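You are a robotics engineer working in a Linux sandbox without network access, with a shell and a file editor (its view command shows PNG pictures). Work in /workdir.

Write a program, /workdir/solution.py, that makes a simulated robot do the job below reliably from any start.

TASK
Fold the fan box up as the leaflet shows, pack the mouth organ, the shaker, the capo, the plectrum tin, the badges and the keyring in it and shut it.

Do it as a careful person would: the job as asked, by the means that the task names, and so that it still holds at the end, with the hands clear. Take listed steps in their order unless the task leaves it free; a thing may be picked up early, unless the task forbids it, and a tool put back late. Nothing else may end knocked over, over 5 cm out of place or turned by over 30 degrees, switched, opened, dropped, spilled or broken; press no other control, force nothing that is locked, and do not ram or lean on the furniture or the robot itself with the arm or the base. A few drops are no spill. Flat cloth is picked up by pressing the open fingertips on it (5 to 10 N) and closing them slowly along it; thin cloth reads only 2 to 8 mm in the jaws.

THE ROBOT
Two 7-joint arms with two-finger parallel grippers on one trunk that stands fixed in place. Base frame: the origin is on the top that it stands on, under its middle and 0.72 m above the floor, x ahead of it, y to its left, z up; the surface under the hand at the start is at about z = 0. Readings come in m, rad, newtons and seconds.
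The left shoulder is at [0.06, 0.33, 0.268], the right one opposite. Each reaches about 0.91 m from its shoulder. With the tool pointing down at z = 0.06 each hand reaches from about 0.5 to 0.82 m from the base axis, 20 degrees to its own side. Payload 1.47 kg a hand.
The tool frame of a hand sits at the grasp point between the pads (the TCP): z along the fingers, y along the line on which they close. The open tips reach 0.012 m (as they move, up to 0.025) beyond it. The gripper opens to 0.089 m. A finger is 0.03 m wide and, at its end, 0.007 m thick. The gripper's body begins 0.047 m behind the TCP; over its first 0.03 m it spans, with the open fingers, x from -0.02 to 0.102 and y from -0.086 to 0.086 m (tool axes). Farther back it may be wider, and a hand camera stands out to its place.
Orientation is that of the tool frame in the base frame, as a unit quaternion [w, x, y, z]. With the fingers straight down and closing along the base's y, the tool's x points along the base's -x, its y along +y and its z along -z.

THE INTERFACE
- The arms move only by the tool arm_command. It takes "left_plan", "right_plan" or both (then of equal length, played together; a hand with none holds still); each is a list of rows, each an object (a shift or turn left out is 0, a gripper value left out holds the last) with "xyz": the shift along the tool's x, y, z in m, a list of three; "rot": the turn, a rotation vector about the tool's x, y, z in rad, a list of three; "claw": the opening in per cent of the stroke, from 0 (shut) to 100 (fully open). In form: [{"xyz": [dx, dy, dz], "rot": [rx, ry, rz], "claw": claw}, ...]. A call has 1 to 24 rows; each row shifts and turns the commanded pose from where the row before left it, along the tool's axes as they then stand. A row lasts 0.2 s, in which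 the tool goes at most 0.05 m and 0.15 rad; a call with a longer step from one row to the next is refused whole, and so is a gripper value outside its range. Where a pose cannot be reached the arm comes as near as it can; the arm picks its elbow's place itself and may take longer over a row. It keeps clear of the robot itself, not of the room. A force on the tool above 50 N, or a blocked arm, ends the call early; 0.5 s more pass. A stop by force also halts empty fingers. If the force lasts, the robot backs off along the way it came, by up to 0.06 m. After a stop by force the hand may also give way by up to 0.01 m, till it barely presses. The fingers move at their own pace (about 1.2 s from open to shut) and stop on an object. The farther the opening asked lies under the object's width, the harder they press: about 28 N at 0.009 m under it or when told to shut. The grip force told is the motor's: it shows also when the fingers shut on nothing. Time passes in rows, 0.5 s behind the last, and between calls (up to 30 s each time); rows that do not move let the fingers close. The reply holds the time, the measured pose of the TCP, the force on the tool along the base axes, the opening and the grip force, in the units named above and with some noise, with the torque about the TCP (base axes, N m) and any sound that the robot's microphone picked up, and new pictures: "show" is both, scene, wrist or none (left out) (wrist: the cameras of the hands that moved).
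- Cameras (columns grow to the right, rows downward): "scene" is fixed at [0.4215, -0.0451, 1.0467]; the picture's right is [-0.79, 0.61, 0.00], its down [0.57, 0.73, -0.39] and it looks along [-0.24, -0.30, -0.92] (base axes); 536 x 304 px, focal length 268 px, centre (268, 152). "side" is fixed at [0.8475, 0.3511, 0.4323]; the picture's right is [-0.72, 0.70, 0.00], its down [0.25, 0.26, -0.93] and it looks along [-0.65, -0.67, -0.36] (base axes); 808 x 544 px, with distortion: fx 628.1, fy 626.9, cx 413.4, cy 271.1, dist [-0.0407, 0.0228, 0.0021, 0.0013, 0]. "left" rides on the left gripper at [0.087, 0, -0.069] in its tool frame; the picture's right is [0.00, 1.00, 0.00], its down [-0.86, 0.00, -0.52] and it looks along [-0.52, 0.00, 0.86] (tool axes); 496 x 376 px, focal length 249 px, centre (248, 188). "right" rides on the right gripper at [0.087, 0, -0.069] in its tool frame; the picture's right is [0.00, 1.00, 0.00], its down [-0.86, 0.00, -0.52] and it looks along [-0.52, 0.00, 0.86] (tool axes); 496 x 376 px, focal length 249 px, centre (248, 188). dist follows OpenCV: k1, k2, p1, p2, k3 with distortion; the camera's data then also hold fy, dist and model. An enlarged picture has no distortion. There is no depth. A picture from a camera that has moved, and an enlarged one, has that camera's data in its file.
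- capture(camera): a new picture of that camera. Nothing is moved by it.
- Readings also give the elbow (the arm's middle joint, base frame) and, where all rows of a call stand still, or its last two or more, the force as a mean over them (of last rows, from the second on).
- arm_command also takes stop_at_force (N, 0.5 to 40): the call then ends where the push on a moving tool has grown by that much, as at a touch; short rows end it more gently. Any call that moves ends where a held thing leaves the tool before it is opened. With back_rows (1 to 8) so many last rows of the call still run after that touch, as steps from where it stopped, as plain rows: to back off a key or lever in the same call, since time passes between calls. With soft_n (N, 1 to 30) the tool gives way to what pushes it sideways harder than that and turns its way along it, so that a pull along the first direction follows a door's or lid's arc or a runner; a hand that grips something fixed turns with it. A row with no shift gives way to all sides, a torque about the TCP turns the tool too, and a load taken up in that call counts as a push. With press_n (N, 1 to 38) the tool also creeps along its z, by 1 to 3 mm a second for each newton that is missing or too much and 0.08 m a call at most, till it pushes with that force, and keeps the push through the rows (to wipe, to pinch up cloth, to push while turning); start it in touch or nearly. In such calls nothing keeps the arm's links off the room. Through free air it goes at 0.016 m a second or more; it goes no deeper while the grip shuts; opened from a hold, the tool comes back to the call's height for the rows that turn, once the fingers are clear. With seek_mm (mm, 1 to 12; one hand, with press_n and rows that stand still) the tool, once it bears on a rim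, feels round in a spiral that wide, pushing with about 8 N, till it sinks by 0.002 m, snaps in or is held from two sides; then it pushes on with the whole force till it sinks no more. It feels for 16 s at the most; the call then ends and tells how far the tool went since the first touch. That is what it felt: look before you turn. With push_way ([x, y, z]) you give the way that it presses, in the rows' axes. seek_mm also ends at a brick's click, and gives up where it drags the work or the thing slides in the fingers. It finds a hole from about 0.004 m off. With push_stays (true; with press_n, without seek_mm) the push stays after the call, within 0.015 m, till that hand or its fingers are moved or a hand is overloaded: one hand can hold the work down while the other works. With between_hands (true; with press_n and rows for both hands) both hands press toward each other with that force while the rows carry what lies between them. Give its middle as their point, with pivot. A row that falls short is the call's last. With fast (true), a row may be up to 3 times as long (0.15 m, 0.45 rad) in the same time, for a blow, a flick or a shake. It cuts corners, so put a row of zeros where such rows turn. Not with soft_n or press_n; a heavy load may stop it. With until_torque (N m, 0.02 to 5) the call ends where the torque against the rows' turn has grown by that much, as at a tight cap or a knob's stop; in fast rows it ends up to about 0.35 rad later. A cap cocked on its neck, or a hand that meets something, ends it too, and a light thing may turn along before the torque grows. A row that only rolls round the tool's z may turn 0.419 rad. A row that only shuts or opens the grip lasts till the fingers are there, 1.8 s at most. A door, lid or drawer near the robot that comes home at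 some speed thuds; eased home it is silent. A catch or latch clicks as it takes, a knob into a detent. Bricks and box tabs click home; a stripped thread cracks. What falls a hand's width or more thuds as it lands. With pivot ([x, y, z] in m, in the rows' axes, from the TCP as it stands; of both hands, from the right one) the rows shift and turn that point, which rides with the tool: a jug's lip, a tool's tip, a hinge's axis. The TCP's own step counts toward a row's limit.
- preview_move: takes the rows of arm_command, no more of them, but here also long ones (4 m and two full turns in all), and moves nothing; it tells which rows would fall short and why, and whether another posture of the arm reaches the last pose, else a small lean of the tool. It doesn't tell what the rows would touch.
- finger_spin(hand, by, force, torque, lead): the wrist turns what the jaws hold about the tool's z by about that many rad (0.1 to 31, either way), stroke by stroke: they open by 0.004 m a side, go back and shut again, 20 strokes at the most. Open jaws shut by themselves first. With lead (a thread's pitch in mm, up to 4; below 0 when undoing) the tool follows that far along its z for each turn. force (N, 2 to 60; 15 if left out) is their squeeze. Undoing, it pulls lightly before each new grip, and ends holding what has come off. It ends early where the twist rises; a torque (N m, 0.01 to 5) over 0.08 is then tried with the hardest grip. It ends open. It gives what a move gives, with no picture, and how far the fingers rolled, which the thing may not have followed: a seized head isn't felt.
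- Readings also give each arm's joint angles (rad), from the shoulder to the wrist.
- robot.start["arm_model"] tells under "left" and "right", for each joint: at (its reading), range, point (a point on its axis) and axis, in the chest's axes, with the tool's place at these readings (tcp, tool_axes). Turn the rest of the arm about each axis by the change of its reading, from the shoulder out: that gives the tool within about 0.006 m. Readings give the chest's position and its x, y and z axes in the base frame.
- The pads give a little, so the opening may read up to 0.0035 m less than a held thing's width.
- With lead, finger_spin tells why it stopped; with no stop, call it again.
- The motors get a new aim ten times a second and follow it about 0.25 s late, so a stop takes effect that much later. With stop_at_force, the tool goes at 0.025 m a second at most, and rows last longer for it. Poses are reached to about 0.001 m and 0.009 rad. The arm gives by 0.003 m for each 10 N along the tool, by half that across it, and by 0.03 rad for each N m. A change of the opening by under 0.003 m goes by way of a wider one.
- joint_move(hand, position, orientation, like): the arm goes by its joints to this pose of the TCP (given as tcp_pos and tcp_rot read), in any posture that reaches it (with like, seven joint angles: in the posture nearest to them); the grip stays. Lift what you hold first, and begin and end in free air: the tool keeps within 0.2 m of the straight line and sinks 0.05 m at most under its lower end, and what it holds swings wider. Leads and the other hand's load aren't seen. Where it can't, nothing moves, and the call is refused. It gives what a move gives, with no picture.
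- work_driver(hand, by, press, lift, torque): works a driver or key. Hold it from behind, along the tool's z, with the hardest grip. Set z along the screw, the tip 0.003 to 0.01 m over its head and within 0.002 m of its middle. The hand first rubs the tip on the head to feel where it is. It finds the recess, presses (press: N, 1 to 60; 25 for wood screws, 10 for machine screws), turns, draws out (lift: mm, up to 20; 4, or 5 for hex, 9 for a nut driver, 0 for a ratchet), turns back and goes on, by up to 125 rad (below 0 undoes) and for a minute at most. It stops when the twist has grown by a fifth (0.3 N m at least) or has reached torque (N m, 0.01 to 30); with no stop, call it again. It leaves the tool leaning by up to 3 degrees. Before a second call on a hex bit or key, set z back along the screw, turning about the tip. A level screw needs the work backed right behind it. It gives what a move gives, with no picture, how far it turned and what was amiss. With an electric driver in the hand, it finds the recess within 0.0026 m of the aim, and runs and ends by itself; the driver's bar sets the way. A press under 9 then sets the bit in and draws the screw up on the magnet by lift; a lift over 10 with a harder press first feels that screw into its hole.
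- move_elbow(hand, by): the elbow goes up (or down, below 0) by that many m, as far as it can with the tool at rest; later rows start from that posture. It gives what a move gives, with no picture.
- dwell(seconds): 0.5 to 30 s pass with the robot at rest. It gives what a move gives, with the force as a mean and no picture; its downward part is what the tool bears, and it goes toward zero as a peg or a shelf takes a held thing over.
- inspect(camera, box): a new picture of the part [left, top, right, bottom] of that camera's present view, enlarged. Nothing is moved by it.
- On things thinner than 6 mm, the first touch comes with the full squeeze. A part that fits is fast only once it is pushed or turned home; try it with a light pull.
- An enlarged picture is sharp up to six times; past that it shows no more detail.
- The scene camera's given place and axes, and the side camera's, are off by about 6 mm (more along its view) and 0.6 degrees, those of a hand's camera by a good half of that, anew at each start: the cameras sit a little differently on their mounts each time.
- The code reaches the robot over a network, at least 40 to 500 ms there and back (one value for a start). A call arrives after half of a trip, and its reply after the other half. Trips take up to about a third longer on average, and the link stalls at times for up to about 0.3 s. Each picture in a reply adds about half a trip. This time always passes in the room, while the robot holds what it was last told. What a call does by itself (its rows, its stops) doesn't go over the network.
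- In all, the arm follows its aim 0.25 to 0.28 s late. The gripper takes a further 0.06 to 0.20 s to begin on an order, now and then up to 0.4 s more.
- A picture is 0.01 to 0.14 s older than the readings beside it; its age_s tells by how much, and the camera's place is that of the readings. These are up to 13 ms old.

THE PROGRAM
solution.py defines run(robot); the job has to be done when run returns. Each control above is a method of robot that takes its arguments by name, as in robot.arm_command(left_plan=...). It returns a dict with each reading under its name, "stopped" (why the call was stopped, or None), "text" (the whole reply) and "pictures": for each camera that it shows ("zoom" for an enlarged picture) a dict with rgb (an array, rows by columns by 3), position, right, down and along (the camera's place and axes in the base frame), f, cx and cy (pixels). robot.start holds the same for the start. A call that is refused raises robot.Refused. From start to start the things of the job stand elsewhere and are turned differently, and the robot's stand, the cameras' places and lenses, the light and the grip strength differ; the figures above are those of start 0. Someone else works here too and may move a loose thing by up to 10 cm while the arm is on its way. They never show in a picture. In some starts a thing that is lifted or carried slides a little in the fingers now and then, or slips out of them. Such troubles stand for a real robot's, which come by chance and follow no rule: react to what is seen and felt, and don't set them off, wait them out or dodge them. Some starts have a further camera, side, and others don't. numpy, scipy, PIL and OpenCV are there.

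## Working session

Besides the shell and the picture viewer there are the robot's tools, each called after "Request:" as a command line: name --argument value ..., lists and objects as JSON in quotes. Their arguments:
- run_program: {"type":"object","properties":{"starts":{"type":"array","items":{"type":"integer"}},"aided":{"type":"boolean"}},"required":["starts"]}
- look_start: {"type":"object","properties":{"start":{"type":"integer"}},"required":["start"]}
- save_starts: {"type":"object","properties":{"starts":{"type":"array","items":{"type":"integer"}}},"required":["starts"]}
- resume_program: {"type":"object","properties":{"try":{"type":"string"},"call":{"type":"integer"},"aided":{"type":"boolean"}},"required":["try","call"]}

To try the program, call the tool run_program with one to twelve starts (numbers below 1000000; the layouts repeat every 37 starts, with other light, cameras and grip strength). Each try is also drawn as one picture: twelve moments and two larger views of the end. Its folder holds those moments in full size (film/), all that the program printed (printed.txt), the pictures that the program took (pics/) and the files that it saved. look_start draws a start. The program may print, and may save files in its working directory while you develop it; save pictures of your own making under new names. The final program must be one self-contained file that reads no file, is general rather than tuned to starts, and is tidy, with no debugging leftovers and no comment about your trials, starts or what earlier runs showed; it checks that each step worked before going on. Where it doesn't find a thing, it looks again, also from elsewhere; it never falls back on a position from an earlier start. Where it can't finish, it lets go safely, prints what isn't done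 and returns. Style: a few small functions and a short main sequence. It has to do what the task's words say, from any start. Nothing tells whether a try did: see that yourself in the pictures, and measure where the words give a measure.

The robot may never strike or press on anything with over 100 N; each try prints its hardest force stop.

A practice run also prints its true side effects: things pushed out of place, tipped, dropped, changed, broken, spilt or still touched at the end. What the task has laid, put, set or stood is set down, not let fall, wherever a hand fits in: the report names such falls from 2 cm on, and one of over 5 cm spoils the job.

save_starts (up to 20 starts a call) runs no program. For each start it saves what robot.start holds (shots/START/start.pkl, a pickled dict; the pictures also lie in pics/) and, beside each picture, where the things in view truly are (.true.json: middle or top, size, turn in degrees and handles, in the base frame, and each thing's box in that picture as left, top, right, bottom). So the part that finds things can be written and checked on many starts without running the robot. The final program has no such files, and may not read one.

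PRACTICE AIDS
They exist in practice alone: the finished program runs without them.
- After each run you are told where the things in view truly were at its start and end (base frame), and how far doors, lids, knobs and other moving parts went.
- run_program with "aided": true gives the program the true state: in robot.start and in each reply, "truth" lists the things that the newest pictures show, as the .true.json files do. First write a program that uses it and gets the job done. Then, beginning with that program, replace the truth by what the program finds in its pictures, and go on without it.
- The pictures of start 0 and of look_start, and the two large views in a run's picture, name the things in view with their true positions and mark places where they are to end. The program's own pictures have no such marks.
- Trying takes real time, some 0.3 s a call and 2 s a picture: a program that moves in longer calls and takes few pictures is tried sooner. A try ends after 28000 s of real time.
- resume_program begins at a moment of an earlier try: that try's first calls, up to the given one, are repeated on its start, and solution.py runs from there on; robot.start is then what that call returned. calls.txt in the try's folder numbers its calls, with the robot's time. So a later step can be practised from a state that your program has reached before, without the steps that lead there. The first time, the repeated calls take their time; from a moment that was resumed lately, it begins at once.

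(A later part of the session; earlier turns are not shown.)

```bash
cd /workdir && cat dev/core.py dev/card.py
```

```text
"""Folds the fan box as its leaflet shows, packs the six gifts in it and shuts it.

The hand cameras fit a jointed model of the box to its edges before and after every step. One hand holds
the card down while the other folds, and the box is slid to where both arms have room for the next step.
"""
import re
from collections import namedtuple
from contextlib import contextmanager, suppress
from functools import partial

import cv2
import numpy as np
from scipy.optimize import least_squares
from scipy.spatial.distance import cdist
from scipy.spatial.transform import Rotation

HANDS = ('left', 'right')
X, Y, Z = np.eye(3)
OPEN = 0.0888
Pose = namedtuple('Pose', 'p R o')


class Trouble(Exception):
    """A step that could not be done."""


# ---------------------------------------------------------------- geometry

def unit(v):
    return np.asarray(v, float) / np.linalg.norm(v)


def turn(axis, degrees):
    return Rotation.from_rotvec(unit(axis) * np.radians(degrees)).as_matrix()


def rotvec(R):
    return Rotation.from_matrix(R).as_rotvec()


def sin(degrees):
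    return np.sin(np.radians(degrees))


def cos(degrees):
    return np.cos(np.radians(degrees))


def down(camera_side, lean_to=X, lean=0):
    """Fingers down, the hand camera on the given side, the hand leaning toward lean_to."""
    R = np.column_stack([unit(camera_side), np.cross(-Z, unit(camera_side)), -Z])
    return turn(np.cross(Z, lean_to), lean) @ R


def tip(o):
    """How far the fingertips reach beyond the TCP at opening o."""
    return np.sqrt(0.055 ** 2 - (o / 2 - 0.009) ** 2) - 0.02974


def tips_at(point, R, o=0.0, pad=None):
    """The pose with the lowest fingertip corner at the point's height. The middle between the
    tips lies over the point or, with pad, the gripping edge of the finger on that side."""
    side = 0 if pad is None else np.sign(R[:, 1] @ pad)
    p = point - R @ [0, side * o / 2, tip(o)]
    p[2] = point[2] - (R[2, 2] * tip(o) - abs(R[2, 0]) * 0.014 - abs(R[2, 1]) * (o / 2 + 0.006))
    return Pose(p, R, o)


def lower_tip(pose):
    return pose.p + pose.R @ [0, -np.sign(pose.R[2, 1]) * pose.o / 2, tip(pose.o)]


def tilt(pose):
    return 1 + pose.R[2, 2]


def moved(pose, by):
    return pose._replace(p=pose.p + by)


def lifted(pose, z=0.15):
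    """The pose drawn back along the fingers to a height at which the hand travels."""
    return pose._replace(p=pose.p + pose.R[:, 2] * max(0, z - pose.p[2]) / pose.R[2, 2])


class Frame:
    """A place and a turn on the desk."""

    def __init__(self, x, y, yaw):
        self.c, self.yaw, self.R = np.array([x, y, 0.0]), yaw, turn(Z, yaw)

    def point(self, p):
        return np.asarray(p) @ self.R.T + self.c

    def local(self, p):
        return (np.asarray(p) - self.c) @ self.R

    def pose(self, pose):
        return Pose(self.point(pose.p), self.R @ pose.R, pose.o)

    def toward(self, goal, count):
        """Frames on the way from this one to the goal, both included."""
        turned = (goal.yaw - self.yaw + 180) % 360 - 180
        return [Frame(*(self.c + (goal.c - self.c) * t)[:2], self.yaw + turned * t) for t in np.linspace(0, 1, count)]


# ---------------------------------------------------------------- arm model

class ArmModel:
    """Kinematics of one arm and balls that enclose it, for many postures at once."""

    def __init__(self, start, hand):
        model, chest = start['arm_model'][hand], np.array(start['chest position'])
        self.q0, (self.low, self.high) = np.array(model['at']), np.array(model['range']).T
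        self.points, self.axes = np.array(model['point']) + chest, np.array([unit(a) for a in model['axis']])
        self.tcp, self.R0 = np.array(model['tcp']) + chest, np.array(model['tool_axes']).T
        self.cross = np.array([np.cross(a, np.eye(3)).T for a in self.axes])
        self.foot = self.points[0] * [1, 1, 0]

    def forward(self, q):
        R, t = np.tile(np.eye(3), (len(q), 1, 1)), np.zeros((len(q), 3))
        points, axes = [], []
        for point, axis, K, a in zip(self.points, self.axes, self.cross, (q - self.q0).T[:, :, None, None]):
            points.append(R @ point + t)
            axes.append(R @ axis)
            R = R @ (np.eye(3) + np.sin(a) * K + (1 - np.cos(a)) * (K @ K))
            t = points[-1] - R @ point
        return R @ self.tcp + t, R @ self.R0, np.stack(points, 1), np.stack(axes, 1)

    def natural(self, p, R):
        """Elbow-up postures near the given poses, from which to solve."""
        wrist = p - 0.2 * R[:, :, 2] - self.foot
        q = np.tile([0, 0.2, 0, 2.0, 0, 0.9, 0], (len(p), 1))
        q[:, 0] = np.sign(self.axes[0, 2]) * np.arctan2(wrist[:, 1], wrist[:, 0])
        _, now, _, axes = self.forward(q)
        d = now.transpose(0, 2, 1) @ R
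        q[:, 6] = np.arctan2(d[:, 1, 0] - d[:, 0, 1], d[:, 0, 0] + d[:, 1, 1]) * np.sign(axes[0, 6] @ now[0, :, 2])
        return np.clip(q, self.low, self.high)

    def solve(self, p, R, q, rounds):
        """Postures for the poses, and how much room each has to its limits (below 0: not reached)."""
        for _ in range(rounds):
            x, now, points, axes = self.forward(q)
            d = R @ now.transpose(0, 2, 1)
            w = (d - d.transpose(0, 2, 1))[:, [2, 0, 1], [1, 2, 0]]
            twice_sin = np.linalg.norm(w, axis=1) + 1e-12
            error = np.hstack([p - x, 0.3 * w * (np.arctan2(twice_sin, np.trace(d, 0, 1, 2) - 1) / twice_sin)[:, None]])
            size = np.linalg.norm(error, axis=1, keepdims=True)
            J = np.concatenate([np.cross(axes, x[:, None] - points), 0.3 * axes], 2)
            JJ = J.transpose(0, 2, 1) @ J
            step = J @ np.linalg.solve(JJ + 1e-4 * np.eye(6), (error * np.minimum(1, 0.15 / (size + 1e-9)))[..., None])
            q = np.clip(q + step[..., 0], self.low, self.high)
        to_limit = np.minimum(q - self.low, self.high - q).min(1)
        room = np.minimum(0.2 * (to_limit - 0.04), np.sqrt(np.linalg.eigvalsh(JJ)[:, 0].clip(0)) - 0.025)
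        return q, np.where(size[:, 0] < 0.001, room, -0.02 - size[:, 0])

    def balls(self, q, o):
        """Centres and radii; those of the hand come first."""
        x, R, points, _ = self.forward(q)
        local = np.tile(HAND[:, :3], (len(q), 1, 1))
        local[:, :4, 1] += np.outer(o, [0.5, -0.5, 0.37, -0.37])
        shoulder, elbow, wrist = points[:, 1], points[:, 3], points[:, 5]
        arm = [wrist + (elbow - wrist) * t for t in (0, 0.25, 0.5, 0.75, 1)]
        arm += [elbow + (shoulder - elbow) * t for t in (0.33, 0.67)]
        centres = np.concatenate([x[:, None] + local @ R.transpose(0, 2, 1), np.stack(arm, 1)], 1)
        return centres, np.r_[HAND[:, 3], 0.07, 0.065, 0.06, 0.07, 0.085, 0.08, 0.08]

    def column(self, shoulder):
        return np.array([[*self.foot[:2], z, r] for z, r in ((0.02, 0.065), (0.08, 0.06), (0.14, 0.06), (0.2, 0.07), (0.27, shoulder))])


HAND = np.array([[0, 0.005, 0, 0.018], [0, -0.005, 0, 0.018], [0, 0.03, -0.05, 0.025], [0, -0.03, -0.05, 0.025],
                 [0, 0.022, -0.08, 0.035], [0, -0.022, -0.08, 0.035], [0.087, 0, -0.069, 0.026], [-0.045, 0, -0.1, 0.026],
                 [0, 0, -0.125, 0.048], [0, 0, -0.17, 0.047], [0, 0, -0.215, 0.048], [0, 0, -0.26, 0.052]])
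MAST = np.array([[0, 0, 0.03, 0.06], [0, 0, 0.08, 0.055], [0.05, 0, 0.11, 0.035]]
                + [[0.03 - 0.2 * (z - 0.12), 0, z, 0.028] for z in np.arange(0.15, 0.8, 0.04)])


def gap(centres, radii, others, other_radii):
    """The least distance between the others and each set of balls (the last axis but one of centres)."""
    d = (cdist(centres.reshape(-1, 3), others.reshape(-1, 3)) - other_radii).min(1)
    return (d.reshape(centres.shape[:-1]) - radii).min(-1)


Plan = namedtuple('Plan', 'hand index q room')
DETOURS = np.array(sorted(([a, b, 0, c, 0, 0, 0] for a in (0, -0.3, 0.3, -0.7, 0.7) for b in (0, -0.3, -0.7) for c in (0, -0.4, 0.4)),
                          key=np.linalg.norm))


class Planner:
    """Chooses among ways of doing a move the one that leaves the arms most room."""

    def __init__(self, start):
        self.arms = {hand: ArmModel(start, hand) for hand in HANDS}
        self.things = np.zeros((0, 4))

    @staticmethod
    def worth(room):
        """Beyond a finger's width, more room counts little."""
        return np.minimum(room, 0.035) + 0.02 * room

    def clearance(self, hand, q, o):
        """How far the arm in these postures stays from the robot's fixed parts and from things; also its balls."""
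        arm, n = self.arms[hand], len(HAND) + 1
        fixed, own = np.vstack([MAST, self.arms[other_hand(hand)].column(0.133), self.things]), arm.column(0.095)
        centres, radii = arm.balls(q, o)
        return np.minimum(gap(centres, radii, fixed[:, :3], fixed[:, 3]), gap(centres[:, :n], radii[:n], own[:, :3], own[:, 3])), centres, radii

    def rate(self, hand, paths):
        """For equally long lists of poses: first postures, room, and the balls along each."""
        arm, count = self.arms[hand], len(paths[0])
        p, R, o = (np.array(v) for v in zip(*(pose for path in paths for pose in path)))
        first, _ = arm.solve(p[::count], R[::count], arm.natural(p[::count], R[::count]), 12)
        q, room = arm.solve(p, R, np.repeat(first, count, 0), 10)
        clear, centres, radii = self.clearance(hand, q, o)
        return first, np.minimum(room, clear).reshape(-1, count).min(1), centres.reshape(len(paths), count, -1, 3), radii

    def alone(self, paths, costs=0.0, hands=HANDS):
        best = []
        for hand in hands:
            q, room, _, _ = self.rate(hand, paths)
            score = self.worth(room) - costs
            best.append((score.max(), Plan(hand, score.argmax(), q[score.argmax()], room[score.argmax()])))
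        return max(best, key=lambda b: b[0])[1]

    def together(self, work, hold, costs=0.0, shared=1):
        """The best working path for one hand with a holding path for the other; costs[work, hold].
        The holding hand is in the last shared poses of its path during the work. Stretched arms give way
        under load, so a long reach counts as little room."""
        best, costs = [], costs + np.zeros((len(work), len(hold)))
        for hand in HANDS:
            (qw, room_w, balls_w, radii), (qh, room_h, balls_h, _) = self.rate(hand, work), self.rate(other_hand(hand), hold)
            reach_w, reach_h = (np.linalg.norm(balls[:, -1, 0, :2] - self.arms[h].foot[:2], axis=1)
                                for balls, h in ((balls_w, hand), (balls_h, other_hand(hand))))
            room = np.minimum.outer(np.minimum(room_w, 0.32 - reach_w / 2), np.minimum(room_h, 0.32 - reach_h / 2))
            for i in np.flatnonzero(room.max(1) > 0):
                j = (room[i] > 0) & (costs[i] < 1)
                between = gap(balls_h[j, -shared:], radii, balls_w[i], np.tile(radii, balls_w.shape[1]))
                room[i, j] = np.minimum(room[i, j], between.min(1))
            room[costs >= 1] = -1
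            score = self.worth(room) - costs
            i, j = np.unravel_index(score.argmax(), score.shape)
            best.append((score[i, j], Plan(hand, i, qw[i], room[i, j]), Plan(other_hand(hand), j, qh[j], room[i, j])))
        return max(best, key=lambda b: b[0])[1:]


def other_hand(hand):
    return HANDS[hand == 'left']


# ---------------------------------------------------------------- moving

class Arms:
    """Moves the hands through poses in the base frame and keeps the newest readings."""

    def __init__(self, robot):
        self.robot, self.reading, self.planner = robot, robot.start, Planner(robot.start)
        self.aim = {hand: self.pose(hand) for hand in HANDS}
        self.height, self.parked, self.heard = 0.15, set(), []

    def call(self, control, **arguments):
        try:
            reply = getattr(self.robot, control)(**arguments)
        except self.robot.Refused as refusal:
            raise Trouble('%s was refused (%s)' % (control, refusal))
        if 'left_tcp_pos' in reply:
            self.reading = reply
        self.heard += re.findall(r'\w+', ' '.join(re.findall(r'heard: (.*)', reply['text'])))
        return reply

    def pose(self, hand):
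        w, x, y, z = self.reading[hand + '_tcp_rot']
        return Pose(np.array(self.reading[hand + '_tcp_pos']), Rotation.from_quat([x, y, z, w]).as_matrix(),
                    self.reading[hand + '_opening'])

    def force(self, hand):
        return np.array(self.reading.get(hand + '_mean force', self.reading[hand + '_wrist_force']))

    def joints(self, hand):
        return np.array(self.reading[hand + '_joint angles'])

    def balls(self, hand):
        centres, radii = self.planner.arms[hand].balls(self.joints(hand)[None], [self.pose(hand).o])
        return np.c_[centres[0], radii]

    def to_shoulder(self, hand):
        return unit((self.planner.arms[hand].foot - self.aim[hand].p) * [1, 1, 0])

    def rows(self, hand, poses, step, rest):
        rows, ends, now = [], [], self.aim[hand]
        for pose in poses:
            w = rotvec(now.R.T @ pose.R)
            n = max(1, int(np.ceil(max(np.linalg.norm(pose.p - now.p) / step, np.linalg.norm(w) / 0.13) - 1e-6)))
            part, shift = Rotation.from_rotvec(w / n).as_matrix(), (pose.p - now.p) / n
            for _ in range(n):
                rows.append({'xyz': (now.R.T @ shift).tolist(), 'rot': (w / n).tolist()})
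                if pose.o is not None and pose.o != now.o:
                    rows[-1]['claw'] = float(np.clip(100 * pose.o / OPEN, 0, 100))
                now = Pose(now.p + shift, now.R @ part, now.o if pose.o is None else pose.o)
                ends.append(now)
        return rows + [{'xyz': [0, 0, 0]}] * rest, ends + [now] * rest

    def move(self, hand, poses, step=0.03, rest=0, carrying=False, **options):
        """Goes through the poses; returns why it stopped early, if it did."""
        self.parked.discard(hand)
        other, (rows, ends) = other_hand(hand), self.rows(hand, [poses] if isinstance(poses, Pose) else poses, step, rest)
        while rows:
            holding = self.force(other)[2]
            reply = self.call('arm_command', **{hand + '_plan': rows[:24]}, **options)
            self.aim[hand], why = ends[:24][-1], reply['stopped']
            if not why and 'short by' not in reply['text']:
                rows, ends = rows[24:], ends[24:]
                continue
            self.aim[hand] = self.pose(hand)._replace(o=None)
            if carrying or 'left the tool' not in (why or ''):
                return why or 'fell short'
            if holding > 8 and self.force(other)[2] < 4:
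                self.hold_again(other)
            row = re.search(r'row (\d+)', why)
            rows, ends = self.rows(hand, ends[int(row.group(1)) - 1 if row else len(ends[:24]) - 1:], step, 0)

    def hold_again(self, hand):
        """A stop makes both hands give way; this takes one back to where it pressed."""
        pressing, self.aim[hand] = self.aim[hand], self.pose(hand)._replace(o=self.aim[hand].o)
        self.go(hand, pressing, step=0.0025, rest=1)

    def go(self, hand, poses, **options):
        """A move that has to reach its end."""
        why = self.move(hand, poses, **options)
        if why:
            raise Trouble('the %s hand was stopped (%s)' % (hand, why))

    def shift(self, hand, by, **options):
        self.go(hand, moved(self.aim[hand], by), **options)

    def lower(self, hand, pose):
        """Comes down to the pose, feeling for anything that may be in the way."""
        self.go(hand, lifted(pose, self.height - 0.04))
        self.go(hand, pose, stop_at_force=8)

    def settle(self, hand, pose):
        """Goes to a pose in free air and takes up the small error with which it is reached."""
        self.go(hand, pose, rest=3)
        self.aim[hand] = self.pose(hand)._replace(o=self.aim[hand].o)

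    def follow(self, hand, poses, along):
        """Goes from pose to pose and makes up for how far the arm gives in the direction along."""
        lag = 0.0
        for pose in poses:
            self.go(hand, moved(pose, lag * along), step=0.01, rest=2)
            lag = np.clip(lag + along @ (pose.p - self.pose(hand).p), -0.012, 0.012)
            if np.linalg.norm(self.force(hand)) > 28:
                raise Trouble('the card jams under the %s hand' % hand)

    def press(self, hand, pose, push):
        """Sets the fingertips down at the pose and leaves them pushing with the force push."""
        self.settle(hand, lifted(pose, pose.p[2] + 0.008))
        idle, give = self.force(hand), pose.R @ np.diag([0.0002, 0.0002, 0.0003]) @ pose.R.T
        self.go(hand, [pose, moved(pose, give @ push - self.to_shoulder(hand) * push[2] * 0.0001)], step=0.0025, rest=2)
        for _ in range(10):
            missing = push + self.force(hand) - idle
            if np.linalg.norm(missing) < 2.5 - 0.08 * push[2]:
                return
            self.shift(hand, np.clip(give @ missing, -0.005, 0.005), step=0.0025, rest=2)
        raise Trouble('the %s hand finds no hold on the card' % hand)

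    def grip(self, hand, o):
        self.call('arm_command', **{hand + '_plan': [{'claw': float(np.clip(100 * o / OPEN, 0, 100))}]})
        self.aim[hand] = self.aim[hand]._replace(o=o)
        return self.reading[hand + '_opening']

    def shut(self, hand):
        if self.grip(hand, 0) > 0.002:
            raise Trouble('the %s hand has caught the card' % hand)

    @contextmanager
    def pinching(self, hand, release):
        """Holds the card between the fingers and lets go again, come what may."""
        try:
            if self.grip(hand, 0) < 0.0012:
                raise Trouble('the %s hand missed the card' % hand)
            yield
        finally:
            self.grip(hand, release)

    def rise(self, hand):
        """Lets go and draws the hand back along its fingers, or else straight up, to the height of travel."""
        if self.reading[hand + '_finger_force'] > 5 and self.pose(hand).o > 0.002:
            self.grip(hand, self.pose(hand).o + 0.012)
        if self.aim[hand].p[2] < self.height - 0.012 and self.move(hand, lifted(self.aim[hand], self.height), step=0.04):
            self.move(hand, moved(self.aim[hand], max(0, self.height - self.aim[hand].p[2]) * Z))

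    def route(self, hand, q):
        """Postures through which the arm gets to q, above the box and clear of the other arm; none if there is no way."""
        arm, now, other = self.planner.arms[hand], self.joints(hand), self.balls(other_hand(hand))
        vias = np.clip((now + q) / 2 + DETOURS, arm.low, arm.high)
        ways = np.vstack([np.linspace(now, vias, 12), np.linspace(vias, q, 12)]).reshape(-1, 7)
        clear, centres, radii = self.planner.clearance(hand, ways, np.full(len(ways), self.pose(hand).o))
        over_box = (centres[..., 2] - radii)[:, :len(HAND)].min(1) - self.height + 0.07
        gaps = np.array([gap(centres, radii, other[:, :3], other[:, 3]), clear + 0.01, over_box]).reshape(3, -1, len(vias))
        needed = np.minimum(gaps[:, [0, -1], :1].min(1) - 0.003, 0.015)
        for k in np.flatnonzero((gaps.min(1) > needed).all(0)):
            return [vias[k], q] if k else [q]
        return []

    def swing(self, hand, pose, q):
        """By the joints, through free air, to the pose in the posture q."""
        route = self.route(hand, q)
        if not route:
            raise Trouble('the %s arm finds no way' % hand)
        self.parked.discard(hand)
        for like in route:
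            p, R = pose[:2] if like is q else (v[0] for v in self.planner.arms[hand].forward(like[None])[:2])
            x, y, z, w = Rotation.from_matrix(R).as_quat().tolist()
            why = self.call('joint_move', hand=hand, position=p.tolist(), orientation=[w, x, y, z], like=like.tolist())['stopped']
            self.aim[hand] = self.pose(hand)._replace(o=None) if why else Pose(p, R, self.aim[hand].o)
            if why:
                raise Trouble('the %s hand was stopped (%s)' % (hand, why))

    def park(self, hand):
        if hand not in self.parked:
            side = 1 if hand == 'left' else -1
            arm, p = self.planner.arms[hand], np.array([[0.33, side * 0.48, 0.36]])
            R = down(turn(Z, side * 27) @ X)[None]
            like, _ = arm.solve(p, R, arm.natural(p, R), 14)
            self.rise(hand)
            like[0, 6] = self.joints(hand)[6].clip(-2.8, 2.8)
            self.swing(hand, Pose(p[0], arm.forward(like)[1][0], None), like[0])
            self.parked.add(hand)

    def travel(self, hand, pose, q, other_holds=False):
        """Brings the hand to a pose in free air, in a posture like q and with the pose's opening."""
        (q,), _ = self.planner.arms[hand].solve(pose.p[None], pose.R[None], q[None], 4)
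        other = self.balls(other_hand(hand))
        self.rise(hand)
        taken = gap(*self.planner.arms[hand].balls(q[None], [OPEN]), other[:, :3], other[:, 3]) < 0.015
        if not other_holds and (taken or not self.route(hand, q)):
            self.park(other_hand(hand))
        self.swing(hand, pose, q)
        if pose.o is not None and pose.o != self.aim[hand].o:
            self.grip(hand, pose.o)

    def over(self, plan, pose, other_holds=False):
        self.travel(plan.hand, lifted(pose, self.height), plan.q, other_holds)


# ---------------------------------------------------------------- the box

CARD = 0.003
Panel = namedtuple('Panel', 'parent hinge out corners')


def blank():
    """The panels of the flat box; x runs to its right and y from the floor to the lid."""
    def panel(parent, corners):
        corners = np.c_[np.array(corners), np.zeros(len(corners))]
        out = unit(np.cross(Z, corners[-1] - corners[0]))
        return Panel(parent, (corners[0] + corners[-1]) / 2, out * np.sign(out @ (corners[1] - corners[0])), corners)

    def strip(parent, near, far, half, far_half=None):
        return panel(parent, [(half, near), (far_half or half, far), (-(far_half or half), far), (-half, near)])
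    panels = {'floor': strip(None, -0.0915, 0.0915, 0.0965), 'front wall': strip('floor', -0.0915, -0.1425, 0.0965),
              'rim': strip('front wall', -0.1425, -0.149, 0.092), 'inner wall': strip('rim', -0.149, -0.197, 0.092),
              'back wall': strip('floor', 0.0915, 0.1425, 0.0965), 'lid': strip('back wall', 0.1425, 0.3156, 0.0925),
              'flap': strip('lid', 0.3156, 0.358, 0.087, 0.076)}
    side = np.array([(0.0965, -0.088), (0.1475, -0.088), (0.1475, 0.088), (0.0965, 0.088)])
    ear = np.array([(0.145, 0.088), (0.145, 0.126), (0.1355, 0.1465), (0.0995, 0.1465), (0.0995, 0.088)])
    wing = np.array([(0.0925, 0.1495), (0.113, 0.16), (0.124, 0.175), (0.135, 0.196), (0.135, 0.292), (0.0925, 0.3085)])
    for name, sx in (('right', 1), ('left', -1)):
        panels[name + ' side'] = panel('floor', side * (sx, 1))
        panels[name + ' front ear'] = panel(name + ' side', ear * (sx, -1))
        panels[name + ' back ear'] = panel(name + ' side', ear * (sx, 1))
        panels[name + ' wing'] = panel('lid', wing * (sx, 1))
    return panels


def borders(corners):
    """The two ends and the outward normal of each edge of a convex panel."""
    ends = np.roll(corners, -1, 0)
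    normals = np.array([unit(np.cross(Z, d)) for d in ends - corners])
    return corners, ends, normals * np.sign(np.sum(normals * (corners - corners.mean(0)), 1))[:, None]


def edge_marks(spacing=0.008):
    """Points along the edges of all flat panels, the outward normals there, and their panels' numbers."""
    marks = [(a + (b - a) * t, normal, k) for k, edges in enumerate(BORDERS) for a, b, normal in zip(*edges)
             for count in [int(np.linalg.norm(b - a) / spacing)] for t in (np.arange(count) + 0.5) / max(count, 1)]
    return [np.array(column) for column in zip(*marks)]


def face_marks(spacing=0.015):
    """Points all over the flat panels, and their panels' numbers."""
    points = grid(np.arange(-0.141, 0.15, spacing), np.arange(-0.19, 0.36, spacing)).reshape(-1, 3)
    panel, index = np.nonzero([on_panel(points, k) for k in range(len(PANELS))])
    return points[index], panel


def on_panel(points, k):
    corners, _, normals = BORDERS[k]
    return (points @ normals.T < np.sum(corners * normals, 1)).all(-1)


def hangs_on(name, others):
    return name is not None and (name in others or hangs_on(PANELS[name].parent, others))


def grid(xs, ys, z=0.0):
    return np.stack(np.broadcast_arrays(xs[:, None], ys[None], z), -1)


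PANELS = blank()
NAMES = list(PANELS)
BORDERS = [borders(panel.corners) for panel in PANELS.values()]
EDGES, NORMALS, EDGE_PANEL = edge_marks()
ON_CREASE = np.any([on_panel(EDGES + 0.001 * NORMALS, k) for k in range(len(PANELS))], 0)
FACES, FACE_PANEL = face_marks()
LOCKED = {'front wall': 90, 'rim': 85, 'inner wall': 95, 'right side': 90, 'left side': 90, 'right front ear': 90, 'left front ear': 90}


class Box(Frame):
    """Where the box stands, and by how many degrees each panel is folded."""

    def __init__(self, x, y, yaw, angles=None):
        super().__init__(x, y, yaw)
        self.angles = angles or dict.fromkeys(NAMES, 0.0)
        creases = Rotation.from_rotvec([np.cross(p.out, Z) * np.radians(self.angles[n]) for n, p in PANELS.items()])
        placed = {None: (self.R, self.c + Z * CARD / 2)}
        for (name, panel), crease in zip(PANELS.items(), creases.as_matrix()):
            R, t = placed[panel.parent]
            placed[name] = R @ crease, t + R @ (panel.hinge - crease @ panel.hinge)
        self.turns, self.shifts = (np.array(v) for v in zip(*(placed[name] for name in NAMES)))

    def __getitem__(self, name):
        return self.angles[name]

    def rolled(self):
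        """Whether the front wall stands, as it does only with the inner wall rolled over the ears."""
        return self['front wall'] > 82

    def at(self, frame):
        return Box(*frame.c[:2], frame.yaw, self.angles)

    def folded(self, angles):
        return Box(*self.c[:2], self.yaw, {**self.angles, **angles})

    def placed(self, points, panels):
        """Where points of the flat blank have come to."""
        return np.einsum('nij,nj->ni', self.turns[panels], points) + self.shifts[panels]

    def points(self):
        return np.vstack([self.placed(FACES, FACE_PANEL), self.placed(EDGES, EDGE_PANEL)])

    def face_hit(self, eye, rays):
        """The number of the panel whose face each ray meets first; -1 for a cut edge or no card."""
        first, depth = np.full(len(rays), -1), np.full(len(rays), np.inf)
        for k, (R, t) in enumerate(zip(self.turns, self.shifts)):
            start, along = (eye - t) @ R, rays @ R
            for side, result in ((1, k), (-1, -1)):
                s = (side * np.sign(start[2]) * CARD / 2 - start[2]) / (along[:, 2] + 1e-12)
                hit = on_panel(start + s[:, None] * along, k) & (s > 0) & (s < depth)
                first[hit], depth[hit] = result, s[hit]
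        return first
```

```bash
cd /workdir && cat dev/see.py dev/desk.py
```

```text
# ---------------------------------------------------------------- seeing the box

CELL = 0.005
DESK = grid(np.arange(-0.25, 0.75, CELL), np.arange(-0.9, 0.9, CELL))
Lens = namedtuple('Lens', 'mount cast')


class View:
    """A hand camera's picture. Colours are logarithms, so that their differences hold in shadow."""

    def __init__(self, picture, lens, balls):
        self.picture, self.lens = picture, lens
        self.f, self.centre = picture['f'], np.array([picture['cx'], picture['cy']]) - 0.5
        self.colour = np.log(picture['rgb'].astype(np.float32) + 4)
        self.teal = np.clip(self.colour[..., 1] - self.colour[..., 0], -0.15, 0.45) / 0.6
        height, width = self.teal.shape
        rays = self.rays(grid(np.arange(0, height, 4), np.arange(0, width, 4))[..., 1::-1])
        offsets = balls[:, :3] - self.camera()[0]
        tangent = np.sum(offsets ** 2, 1) - balls[:, 3] ** 2
        hidden = (rays @ offsets[tangent > 0].T > np.sqrt(tangent[tangent > 0])).any(-1)
        hidden[-5:] = True
        self.clear = cv2.resize((~hidden).astype(np.float32), (width, height))

    def camera(self):
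        """Its place and axes, corrected by the shift and the turn found for its mount."""
        axes = np.array([self.picture[name] for name in ('right', 'down', 'along')])
        return self.picture['position'] + self.lens.mount[:3] @ axes, Rotation.from_rotvec(self.lens.mount[3:]).as_matrix() @ axes

    def project(self, points):
        eye, axes = self.camera()
        local = (points - eye) @ axes.T
        return self.centre + self.f * local[..., :2] / np.maximum(local[..., 2:], 1e-3)

    def rays(self, pixels):
        rays = np.concatenate([(pixels - self.centre) / self.f, np.ones_like(pixels[..., :1])], -1) @ self.camera()[1]
        return rays / np.linalg.norm(rays, axis=-1, keepdims=True)

    def sees(self, pixels):
        return sample(self.clear, pixels) > 0.99


def sample(image, pixels):
    """The image at rows of pixels; zero outside it."""
    return cv2.remap(image, np.clip(pixels, -9, 9999).astype(np.float32), None, cv2.INTER_LINEAR)


def seen_edges(view, box, reach):
    """The edge marks at which the view ought to show teal ending, and where within reach pixels it does.
    Gives the marks, their panels, their pixels and normals in the picture, the offsets and the contrasts."""
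    eye, _ = view.camera()
    facing = np.sign(np.sum((eye - box.shifts) * box.turns[:, :, 2], 1))
    marks = EDGES + np.outer(facing[EDGE_PANEL], Z) * CARD / 2
    pixels, along, out = (view.project(box.placed(marks + d, EDGE_PANEL)) for d in (0, 0.001 * np.cross(Z, NORMALS), 0.001 * NORMALS))
    normals = (along - pixels)[:, ::-1] * (1, -1)
    normals *= (np.sign(np.sum(normals * (out - pixels), 1)) / (np.linalg.norm(normals, axis=1) + 1e-9))[:, None]
    inside, outside = box.face_hit(eye, view.rays(np.vstack([pixels - 1.5 * normals, pixels + (1 + 3 * ON_CREASE[:, None]) * normals]))).reshape(2, -1)
    steps = np.arange(-reach - 1, reach + 1.1, 0.5)
    lines = pixels[:, None] + steps[:, None] * normals[:, None]
    use = (inside == EDGE_PANEL) & (outside < 0) & view.sees(lines).all(1)
    profile = sample(view.teal, lines)[use]
    drop = profile[:, :-4] - profile[:, 4:]
    best = (drop * (1 - 0.3 * abs(steps[2:-2]) / reach)).argmax(1)
    near = (abs(np.arange(drop.shape[1]) - best[:, None]) <= 2) * drop.clip(0) ** 2 + 1e-9
    return marks[use], EDGE_PANEL[use], pixels[use], normals[use], near @ steps[2:-2] / near.sum(1), drop.max(1)


def support(views, box):
    """How well the pictures bear out the edges and the faces of this box."""
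    score = 0.0
    for view in views:
        *_, offsets, contrasts = seen_edges(view, box, 3)
        score += np.sum(np.clip(contrasts / 0.4, 0, 1) * (1 - (offsets / 4) ** 2) - 0.4)
        pixels = grid(np.arange(5, view.teal.shape[1], 10), np.arange(5, view.teal.shape[0], 10)).reshape(1, -1, 3)[..., :2]
        covered = (box.face_hit(view.camera()[0], view.rays(pixels[0])) >= 0) & view.sees(pixels)[0]
        score += 0.5 * np.sum(np.sign(sample(view.teal, pixels)[0, covered] - 0.25))
    return score


def agreement(views, box, reach=3):
    """The share of the box's edges that the views show where they belong."""
    contrasts = np.concatenate([seen_edges(view, box, reach)[-1] for view in views])
    return (np.sum(contrasts > 0.2) + 5) / (len(contrasts) + 10)


def fit(views, box, creases=(), mounts=(), reaches=(8, 4, 2, 2), without=()):
    """Adjusts the box's place, the named creases and the given camera mounts to the edges in the views."""
    first = np.r_[box.c[:2], box.yaw, [box[name] for name in creases], np.ravel(mounts)]
    spread = np.r_[0.01, 0.01, 3, [8] * len(creases), ([0.002] * 3 + [0.003] * 3) * len(mounts)]

    def unpack(change):
        values = first + change * spread
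        for mount, value in zip(mounts, values[3 + len(creases):].reshape(-1, 6)):
            mount[:] = value
        return Box(*values[:3], {**box.angles, **{name: max(angle, -90 if 'ear' in name else -2) for name, angle in zip(creases, values[3:])}})

    def errors(change, found):
        now = unpack(change)
        return np.concatenate([change] + [
            (np.sum((view.project(now.placed(marks, panels)) - pixels) * normals, 1) - offsets)[(contrasts > 0.2) & trusted[panels]]
            for view, (marks, panels, pixels, normals, offsets, contrasts) in zip(views, found)])
    change, trusted = np.zeros(len(first)), np.array([not hangs_on(name, without) for name in NAMES])
    for reach in reaches:
        found = [seen_edges(view, unpack(change), reach) for view in views]
        change = least_squares(errors, change, args=(found,), loss='cauchy', f_scale=reach / 3, max_nfev=8).x
    return unpack(change)


def search(views, box, reach, turns):
    """The place within reach, and the turn, at which the box covers teal and its outline borders on something else."""
    local, best = box.at(Frame(0, 0, 0)), []
    shifts = grid(*[np.linspace(-reach, reach, 21)] * 2).reshape(-1, 1, 3)
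    faces, ring = local.placed(FACES, FACE_PANEL)[::2], local.placed(EDGES + 0.012 * NORMALS, EDGE_PANEL)[::2]
    open_ring = [ring[box.face_hit(view.camera()[0], box.point(ring) - view.camera()[0]) < 0] for view in views]
    for yaw in box.yaw + np.asarray(turns):
        frame, score = Frame(*box.c[:2], yaw), 0
        for view, around in zip(views, open_ring):
            for points, weight in ((faces, 1), (around, -1)):
                pixels = view.project(frame.point(points) + shifts)
                score = score + weight * np.sum(view.sees(pixels) * (sample(view.teal, pixels) - 0.25), 1)
        best.append((score.max(), Frame(*(box.c + shifts[score.argmax(), 0])[:2], yaw)))
    return box.at(max(best, key=lambda b: b[0])[1])


def find_box(views, box):
    """The box, folded as given, wherever the views show most teal."""
    teal = sum(view.sees(pixels) & (sample(view.teal, pixels) > 0.3) for view in views for pixels in [view.project(DESK)])
    i, j = np.unravel_index(cv2.blur((teal > 0).astype(np.float32), (50, 50)).argmax(), teal.shape)
    box = search(views, box.at(Frame(*DESK[i, j, :2], 0)), 0.16, range(0, 360, 8))
    return fit(views, search(views, box, 0.02, range(-6, 7, 2)), reaches=(12, 6, 3))


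def find_folds(views, box, choices):
    """From each list of choices the folds that fit the views best; then all are adjusted together."""
    box = fit(views, box, reaches=(16, 8, 4), without=[name for options in choices for name in options[0]])
    for options in choices:
        likely = sorted((box.folded(option) for option in [{}] + options), key=partial(support, views))[-3:]
        box = max((fit(views, one, list(options[0]), reaches=(8, 4, 2)) for one in likely), key=partial(support, views))
    fixed = LOCKED if box.rolled() else {}
    return fit(views, box.folded(fixed), [name for name in NAMES if abs(box[name]) > 3 and name not in fixed], reaches=(4, 2, 2))


def angles(name, first, last, step=6):
    return [{name: angle} for angle in range(first, last + 1, step)]


def crossed(some, others):
    return [{**one, **other} for one in some for other in others]


# ---------------------------------------------------------------- seeing the desk and the things on it

WOOD, GREY = np.array([0.27, -0.43]), np.array([0.06, -0.08])
Item = namedtuple('Item', 'name size corner chroma slot')
ITEMS = [Item('mouth organ', (0.104, 0.03, 0.022), 0.001, (0.9, -0.22), (-0.055, 0.028, 90)),
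         Item('shaker', (0.07, 0.034, 0.02), 0.005, (0.39, -0.45), (-0.002, -0.037, 90)),
         Item('capo', (0.074, 0.032, 0.017), 0.001, (0.13, -0.14), (-0.003, 0.043, 90)),
         Item('plectrum tin', (0.06, 0.035, 0.016), 0.005, (0.27, -1.05), (0.052, -0.04, 90)),
         Item('badges', (0.048, 0.048, 0.018), 0.024, (0.62, -0.62), (0.05, 0.036, 0)),
         Item('keyring', (0.046, 0.038, 0.019), 0.001, (0.11, -0.14), (-0.055, -0.052, 90))]
BOARD = (0.25, 0.21, 0.008)


def chroma(colour):
    return colour[..., ::2] - colour[..., 1:2]


def colour_cast(views, box):
    """How the wood round the flat blank looks to a camera, against how it looks in plain light."""
    ring = box.placed(EDGES + 0.02 * NORMALS, EDGE_PANEL)[None]
    return np.median(np.vstack([chroma(sample(view.colour, pixels))[view.sees(pixels) & (sample(view.teal, pixels) < 0)]
                                for view in views for pixels in [view.project(ring)]]), 0) - WOOD


def edge_turns(image):
    """For each pixel, the way its edge runs, as cosine and sine of twice the angle; weak edges count less."""
    dx, dy = (np.atleast_3d(cv2.Sobel(image, cv2.CV_32F, *order)) / 8 for order in ((1, 0), (0, 1)))
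    return np.stack([(dx * dx - dy * dy).sum(2), (2 * dx * dy).sum(2)], 2) / ((dx * dx + dy * dy).sum(2, keepdims=True) + 0.005)


def rectangle(size, corner, yaw, steps):
    """How deep the points of a square grid lie in a rectangle with round corners."""
    beyond = abs(grid(steps, steps) @ turn(Z, yaw))[..., :2] - np.array(size[:2]) / 2 + corner
    return corner - np.linalg.norm(beyond.clip(0), axis=2) - beyond.max(2).clip(None, 0)


def mean_under(image, stencil):
    weight = np.linalg.norm(np.atleast_3d(stencil), axis=2).sum()
    return cv2.matchTemplate(image.astype(np.float32), (stencil / weight).astype(np.float32), cv2.TM_CCORR)


def best_match(scores, points):
    """The highest of the scores, which are given for each turn, and the frame at which it is reached."""
    yaw = max(scores, key=lambda yaw: scores[yaw].max())
    i, j = np.add(np.unravel_index(scores[yaw].argmax(), scores[yaw].shape), (len(points) - len(scores[yaw])) // 2)
    return scores[yaw].max(), Frame(*points[i, j, :2], yaw)


def find_item(view, item, near, reach, bottom, cell=0.0015):
    """How well, and where within reach of the point near, the item's outline and colour fit the view best."""
    k = int(np.hypot(*item.size[:2]) / 2 / cell) + 3
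    inner, outer = (np.arange(-n, n + 1) * cell for n in (k, k + int(reach / cell)))
    points = grid(near[0] + outer, near[1] + outer, bottom + item.size[2])
    pixels = view.project(points)
    colour, clear, tint = sample(view.colour, pixels), view.sees(pixels), item.chroma - GREY
    seen = chroma(cv2.blur(colour, (2, 2))) - view.lens.cast - GREY
    off = seen - np.clip(seen @ tint / (tint @ tint), 0.6, 1.4)[..., None] * tint
    edges, alike = edge_turns(colour) * clear[..., None], np.exp(-np.sum(off ** 2, 2) / (0.015 + 0.03 * tint @ tint)) * clear
    scores = {}
    for yaw in range(0, 180 if item.size[0] > item.size[1] else 1, 3):
        depth = rectangle(item.size, item.corner, yaw, inner) / cell
        rim = edge_turns(depth.astype(np.float32)) * np.exp(-2.2 * depth ** 2)[..., None]
        scores[yaw] = mean_under(edges, rim) * (0.3 + 0.7 * mean_under(alike, abs(depth - 3) < 1.7))
    return best_match(scores, points)


def find_board(wood, other):
    """A patch of the board's size with wood all round it."""
    depths = {yaw: rectangle(BOARD, 0, yaw, np.arange(-36, 37) * CELL) for yaw in range(0, 180, 3)}
    score, board = best_match({yaw: mean_under(other, depth > 0) * mean_under(wood, abs(depth + 0.012) < 0.008)
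                               for yaw, depth in depths.items()}, DESK)
    if score < 0.4:
        raise Trouble('the board with the gifts is not to be seen')
    return board


def signed_distance(mask):
    """How deep each cell lies in the mask; below zero outside it."""
    inside, outside = (cv2.distanceTransform(m.astype(np.uint8), cv2.DIST_L2, 5) for m in (mask, ~mask))
    return CELL * (np.minimum(inside, 200) - np.minimum(outside, 200))


def patches(mask, narrowest, area):
    """The outlines, in cells, of the mask's larger parts."""
    solid = cv2.morphologyEx(mask.astype(np.uint8), cv2.MORPH_OPEN, np.ones([round(narrowest / CELL)] * 2, np.uint8))
    return [c for c in cv2.findContours(solid, cv2.RETR_EXTERNAL, cv2.CHAIN_APPROX_NONE)[0] if cv2.contourArea(c) * CELL ** 2 > area]


def filled(outlines):
    return cv2.drawContours(np.zeros(DESK.shape[:2], np.uint8), outlines, -1, 1, cv2.FILLED) > 0


class Desk:
    """How deep each spot lies in the desk's top, in the gift board, and in the board or a standing leaflet."""

    def __init__(self, views, box):
        seen, light = np.zeros(DESK.shape[:2], bool), np.zeros(DESK.shape[:2])
        for view in views:
            pixels = view.project(DESK)
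            colour = sample(cv2.blur(view.colour, (3, 3)), pixels)
            wood = np.linalg.norm(chroma(colour) - view.lens.cast - WOOD, axis=2) < 0.15
            seen |= view.sees(pixels)
            light = np.maximum(light, view.sees(pixels) * wood * np.exp(colour[..., 1]))
        lit = filled(patches(light > 0.45 * np.percentile(light[light > 0], 75), 0.025, 0.03))
        rows, columns = (np.flatnonzero(lit.sum(axis) * CELL > 0.08) for axis in (1, 0))
        top = np.zeros_like(lit)
        top[rows[0]:rows[-1] + 1, columns[0]:columns[-1] + 1] = True
        other = seen & (light == 0) & (cdist(DESK.reshape(-1, 3), box.points()[::2]).min(1).reshape(seen.shape) > 0.02)
        board = find_board(light > 0, other)
        self.top, self.middle_of_board = signed_distance(top), board.c
        self.board = signed_distance((abs(board.local(DESK)) < np.array(BOARD) / 2).all(2))
        sheets = filled([cv2.convexHull(c) for c in patches(other & (self.top > 0.015) & (self.board < -0.03), 0.02, 0.008)])
        self.taken = np.maximum(self.board, signed_distance(sheets))
        feet = [DESK[i, j] for outline in patches(sheets, CELL, 0) for j, i in outline[::6, 0]]
        self.sheet_balls = np.array([[x + z / 2, y, z, 0.02] for x, y, _ in feet if 0.1 < x < 0.62
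                                     for z in np.arange(0.02, 0.28, 0.04)]).reshape(-1, 4)
        self.board_balls = np.array([[*p, 0.033] for p in DESK[::7, ::7][self.board[::7, ::7] > 0.01]])

    @staticmethod
    def depth(field, points):
        """How deep the points lie in the top, the board or what is taken."""
        cells = np.round((np.asarray(points) - DESK[0, 0])[..., :2] / CELL).astype(int).clip(0, np.array(field.shape) - 1)
        return field[cells[..., 0], cells[..., 1]]
```

```bash
cd /workdir && cat dev/bench.py
```

```text
# ---------------------------------------------------------------- looking and making room

LENS = np.array([0.087, 0, -0.069])
ROOM, LEAST_ROOM = 0.015, 0.007
Step = namedtuple('Step', 'name panel plan act done choices', defaults=((),))


class Job:
    """Ways for the working hand, each a list of strokes, poses for the holding hand, and what speaks against each pair."""

    def __init__(self, ways, holds=(), costs=0.0):
        self.ways, self.holds, self.costs = ways, holds, costs + np.zeros((len(ways), max(len(holds), 1)))


def view_poses(target, eye, o=None):
    """Poses of a hand whose camera looks from eye, clear of the fingers, at the target."""
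    ray = unit(target - eye)
    aim = Rotation.from_rotvec(np.cross(ray, Z)).as_matrix()
    turns = [aim @ down(side, -side, 22) for side in (turn(Z, heading) @ X for heading in range(0, 360, 30))]
    return [Pose(eye - R @ LENS, R, o) for R in turns]


def alone(poses):
    return [[pose._replace(o=OPEN)] for pose in poses]


class Bench:
    """The robot at the desk, with what it knows of the desk, the box and the gifts."""

    def __init__(self, robot):
        self.arms, self.box, self.desk, self.places = Arms(robot), Box(0, 0, 0), None, {}
        self.planner, self.pressed = self.arms.planner, set()
        self.lenses = {hand: Lens(np.zeros(6), np.zeros(2)) for hand in HANDS}

    def picture(self, hand):
        robot = [MAST] + [part for h in HANDS for part in (self.arms.balls(h), self.planner.arms[h].column(0.07))]
        return View(self.arms.call('capture', camera=hand)['pictures'][hand], self.lenses[hand], np.vstack(robot))

    def view_from_above(self, target, height, hands=HANDS):
        poses = [pose for d in (0, 0.06) for pose in view_poses(target, target + [d, 0, height], OPEN)]
        plan = self.planner.alone(alone(poses), np.repeat([0, 0.005], 12), hands)
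        self.arms.travel(plan.hand, poses[plan.index], plan.q)
        return self.picture(plan.hand)

    def overview(self, x):
        views = []
        for hand, side in zip(HANDS, (1, -1)):
            views += [self.view_from_above(np.array([x, side * y, 0]), 0.5, [hand]) for y in (0.58, 0.33, 0.05)]
            self.arms.park(hand)
        return views

    def views_of_box(self, avoid=()):
        """One picture from either hand, with the box lengthwise in it, and turned away from the views to avoid."""
        middle = self.box.points().mean(0) * [1, 1, 0]
        above = np.array([max(middle[0], 0.2), middle[1], self.arms.height + 0.18])
        sides = [[pose for d in (0, 0.08) for pose in view_poses(middle, above + [d, y, 0])] for y in (0.14, -0.14)]
        costs = [np.array([0.01 * abs(pose.R[:, 1] @ self.box.R[:, 0]) + 0.02 * tilt(pose) for pose in poses]) for poses in sides]
        for view, poses, cost in zip(avoid, sides, costs):
            cost += [0.01 * pose.R[:, 1] @ view.picture['right'] for pose in poses]
        plans = self.planner.together(*map(alone, sides), np.add.outer(*costs))
        for hand in HANDS:
            self.arms.rise(hand)
        for plan, poses in zip(plans, sides):
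            self.arms.travel(plan.hand, poses[plan.index], plan.q)
        return [self.picture(plan.hand) for plan in plans]

    def survey(self):
        """Finds the flat box, learns from it how the cameras sit and tint, and maps the desk."""
        for hand in HANDS:
            self.arms.shift(hand, (0.38 - self.arms.aim[hand].p[2]) * Z, step=0.04)
        for hand in HANDS:
            self.arms.park(hand)
        views = []
        for x in (0.28, 0.4, 0.2):
            views += self.overview(x)
            self.box = find_box(views, self.box)
            if agreement(views, self.box, 6) > 0.6:
                break
        else:
            raise Trouble('the flat box is not to be seen')
        self.arms.height = 0.2
        near = self.views_of_box()
        views += near + self.views_of_box(near)
        self.box = fit(views, self.box, mounts=[lens.mount for lens in self.lenses.values()], reaches=(12, 8, 4, 2, 2))
        for lens in self.lenses.values():
            lens.cast[:] = colour_cast([view for view in views if view.lens is lens], self.box)
        self.desk = Desk(views, self.box)
        self.know(self.box)

    def know(self, box):
        self.box, self.arms.height = box, max(0.15, box.points()[:, 2].max() + 0.07)
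        self.planner.things = np.vstack([self.desk.sheet_balls, self.desk.board_balls])

    def look(self, choices=()):
        """Finds the box again: first where it ought to be, then anywhere in view, then all over the desk."""
        views = self.views_of_box()
        box = find_folds(views, self.box, choices)
        for wide in (False, True):
            if agreement(views, box) < 0.6:
                views = views + self.overview(0.3) if wide else views
                box = max(box, find_folds(views, find_box(views, self.box), choices), key=partial(support, views))
        if agreement(views, box) < 0.45:
            raise Trouble('the box is not to be seen')
        self.know(box)

    def check(self, hand, reach):
        """Makes sure that the box is still where it was."""
        if agreement([self.picture(hand)], self.box, reach) < 0.35:
            raise Trouble('the box has been moved')

    def approach(self, plan, pose, other_holds=False):
        """Brings the hand down to the pose, with a look at the box before and after."""
        self.arms.over(plan, pose, other_holds)
        self.check(plan.hand, 5)
        self.arms.lower(plan.hand, pose)
        self.check(plan.hand, 10)

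    def plan(self, job, frame):
        """The working and the holding hand's plans for a job, were the box at this frame."""
        paths = [[frame.pose(pose) for pose in outline(way)] for way in job.ways]
        costs = np.array([0.03 * tilt(path[1]) + self.at_brink(path[2]) for path in paths])
        if not job.holds:
            return self.planner.alone(paths, costs + job.costs[:, 0]), None
        holds = [frame.pose(pose) for pose in job.holds]
        loose = self.desk.depth(self.desk.top, [pose.p for pose in holds]) < 0.025
        awry = np.array([0.03 * tilt(pose) + 0.025 * abs(pose.R[2, 1]) for pose in holds])
        return self.planner.together(paths, [[lifted(pose), pose] for pose in holds], job.costs + np.add.outer(costs, loose + awry))

    def at_brink(self, pose):
        """Whether a fingertip that is set on the desk might catch on its edge."""
        return bool(lower_tip(pose)[2] < 0.012 and -0.02 < self.desk.depth(self.desk.top, lower_tip(pose)) < 0.025)

    def leeway(self, frame):
        """How far the box at this frame is from tipping off the desk, from other things, and from the robot's feet."""
        points = frame.point(self.box.local(self.box.points()[::3]))
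        corners = self.desk.depth(self.desk.top, frame.point(PANELS['floor'].corners))
        middles = self.desk.depth(self.desk.top, [frame.c, points.mean(0)])
        feet = cdist(points[:, :2], [(0, 0)] + [arm.foot[:2] for arm in self.planner.arms.values()]).min(0) - (0.045, 0.065, 0.065)
        return np.array([min(corners.min() + 0.04, middles.min() - 0.045), -self.desk.depth(self.desk.taken, points).max() - 0.012, feet.min()])

    def station(self, steps, patience):
        """The place to which the box can be slid that leaves the arms most room for all these steps, and that room."""
        grips, now = slide_grips(self.box), np.minimum(self.leeway(self.box) - (0.003, 0.003, 0.015), 0)
        frames = [Frame(x, y, self.box.yaw + turned) for x in np.arange(0.18, 0.41, 0.02) for y in np.arange(-0.28, 0.29, 0.04)
                  for turned in (range(-110, 111, 10) if walls(self.box) else [0])]
        focus = np.mean([PANELS[step.panel].hinge for step in steps], 0) * 0.7
        frames.sort(key=lambda f: np.linalg.norm((f.point(focus) - 0.35 * X) * (1, 0.5, 0)) + 0.3 * apart(f, self.box))
        tried = []
        for frame in frames:
            if any(apart(frame, other) < 0.045 - room for room, other in tried) or self.leeway(frame).min() < 0:
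                continue
            if all((self.leeway(between) >= now).all() for between in self.box.toward(frame, 9)[1:-1]):
                room = 1.0
                for plan in [step.plan for step in steps] + [lambda bench, goal: plan_slide(bench, grips, goal)]:
                    room = min(room, plan(self, frame)[0].room) if room > 0 else room
                tried.append((max(room, 0), frame))
                if room > 0.02 or len(tried) > patience:
                    break
        return max(tried, key=lambda t: t[0], default=(0, None))

    def make_room(self, steps, room):
        """Slides the box to where there is more room for the first step, if it can be also for the next ones; tells whether it did."""
        for some, patience, needed in ((steps[:3], 15, ROOM), (steps[:1], 60, max(room + 0.004, LEAST_ROOM))):
            better, goal = self.station(some, patience)
            if better > needed:
                slide(self, slide_grips(self.box), goal)
                return True
        if room < LEAST_ROOM:
            raise Trouble('there is no place at which the arms have room for the %s' % steps[0].name)
        return False


def apart(frame, other):
    return np.linalg.norm(frame.c - other.c) + 0.003 * abs(frame.yaw - other.yaw)


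def outline(way):
    """The few poses by which a way, a list of strokes, is judged."""
    return [lifted(way[0][0])] + [pose for stroke in way for pose in stroke[::max(1, (len(stroke) - 1) // 4)]]


def walls(box):
    """The walls that stand upright enough to be taken hold of."""
    return [name for name in ('right side', 'left side', 'front wall') if box[name] > (82 if name == 'front wall' else 70)]


def wall_grips(names):
    return [Pose(PANELS[name].hinge - 0.003 * (name == 'front wall') * out + 0.052 * Z, turn(out, slant) @ down(camera * np.cross(Z, out)), 0.05)
            for name in names for out in [PANELS[name].out] for camera in (1, -1) for slant in (0, -20, 20)]


def slide_grips(box):
    """The box is moved by a wall or, while it has none, by fingertips pressed on the blank near its middle."""
    return wall_grips(walls(box)) or holds([(x, y) for x in (0, -0.06, 0.06) for y in (0.06, 0.0)], box.local(box.c + X), np.ones((1, 3)))


def plan_slide(bench, grips, goal):
    paths = [[frame.pose(grip) for frame in bench.box.toward(goal, 13)] for grip in grips]
    costs = np.array([0.03 * tilt(grip) + 0.1 * np.linalg.norm(grip.p - 0.06 * Y) * (grip.o == 0) for grip in grips])
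    plan = bench.planner.alone([outline([path]) for path in paths], costs)
    return plan, paths[plan.index]


def slide(bench, grips, goal):
    arms, (plan, path) = bench.arms, plan_slide(bench, grips, goal)
    arms.park(other_hand(plan.hand))
    bench.approach(plan, lifted(path[0], 0.04))
    if walls(bench.box):
        with arms.pinching(plan.hand, path[0].o):
            arms.go(plan.hand, [pose._replace(o=0) for pose in path[1:]])
    else:
        arms.press(plan.hand, path[0], -10 * Z)
        arms.shift(plan.hand, goal.c - bench.box.c, step=0.008)
    bench.box = bench.box.at(goal)
```

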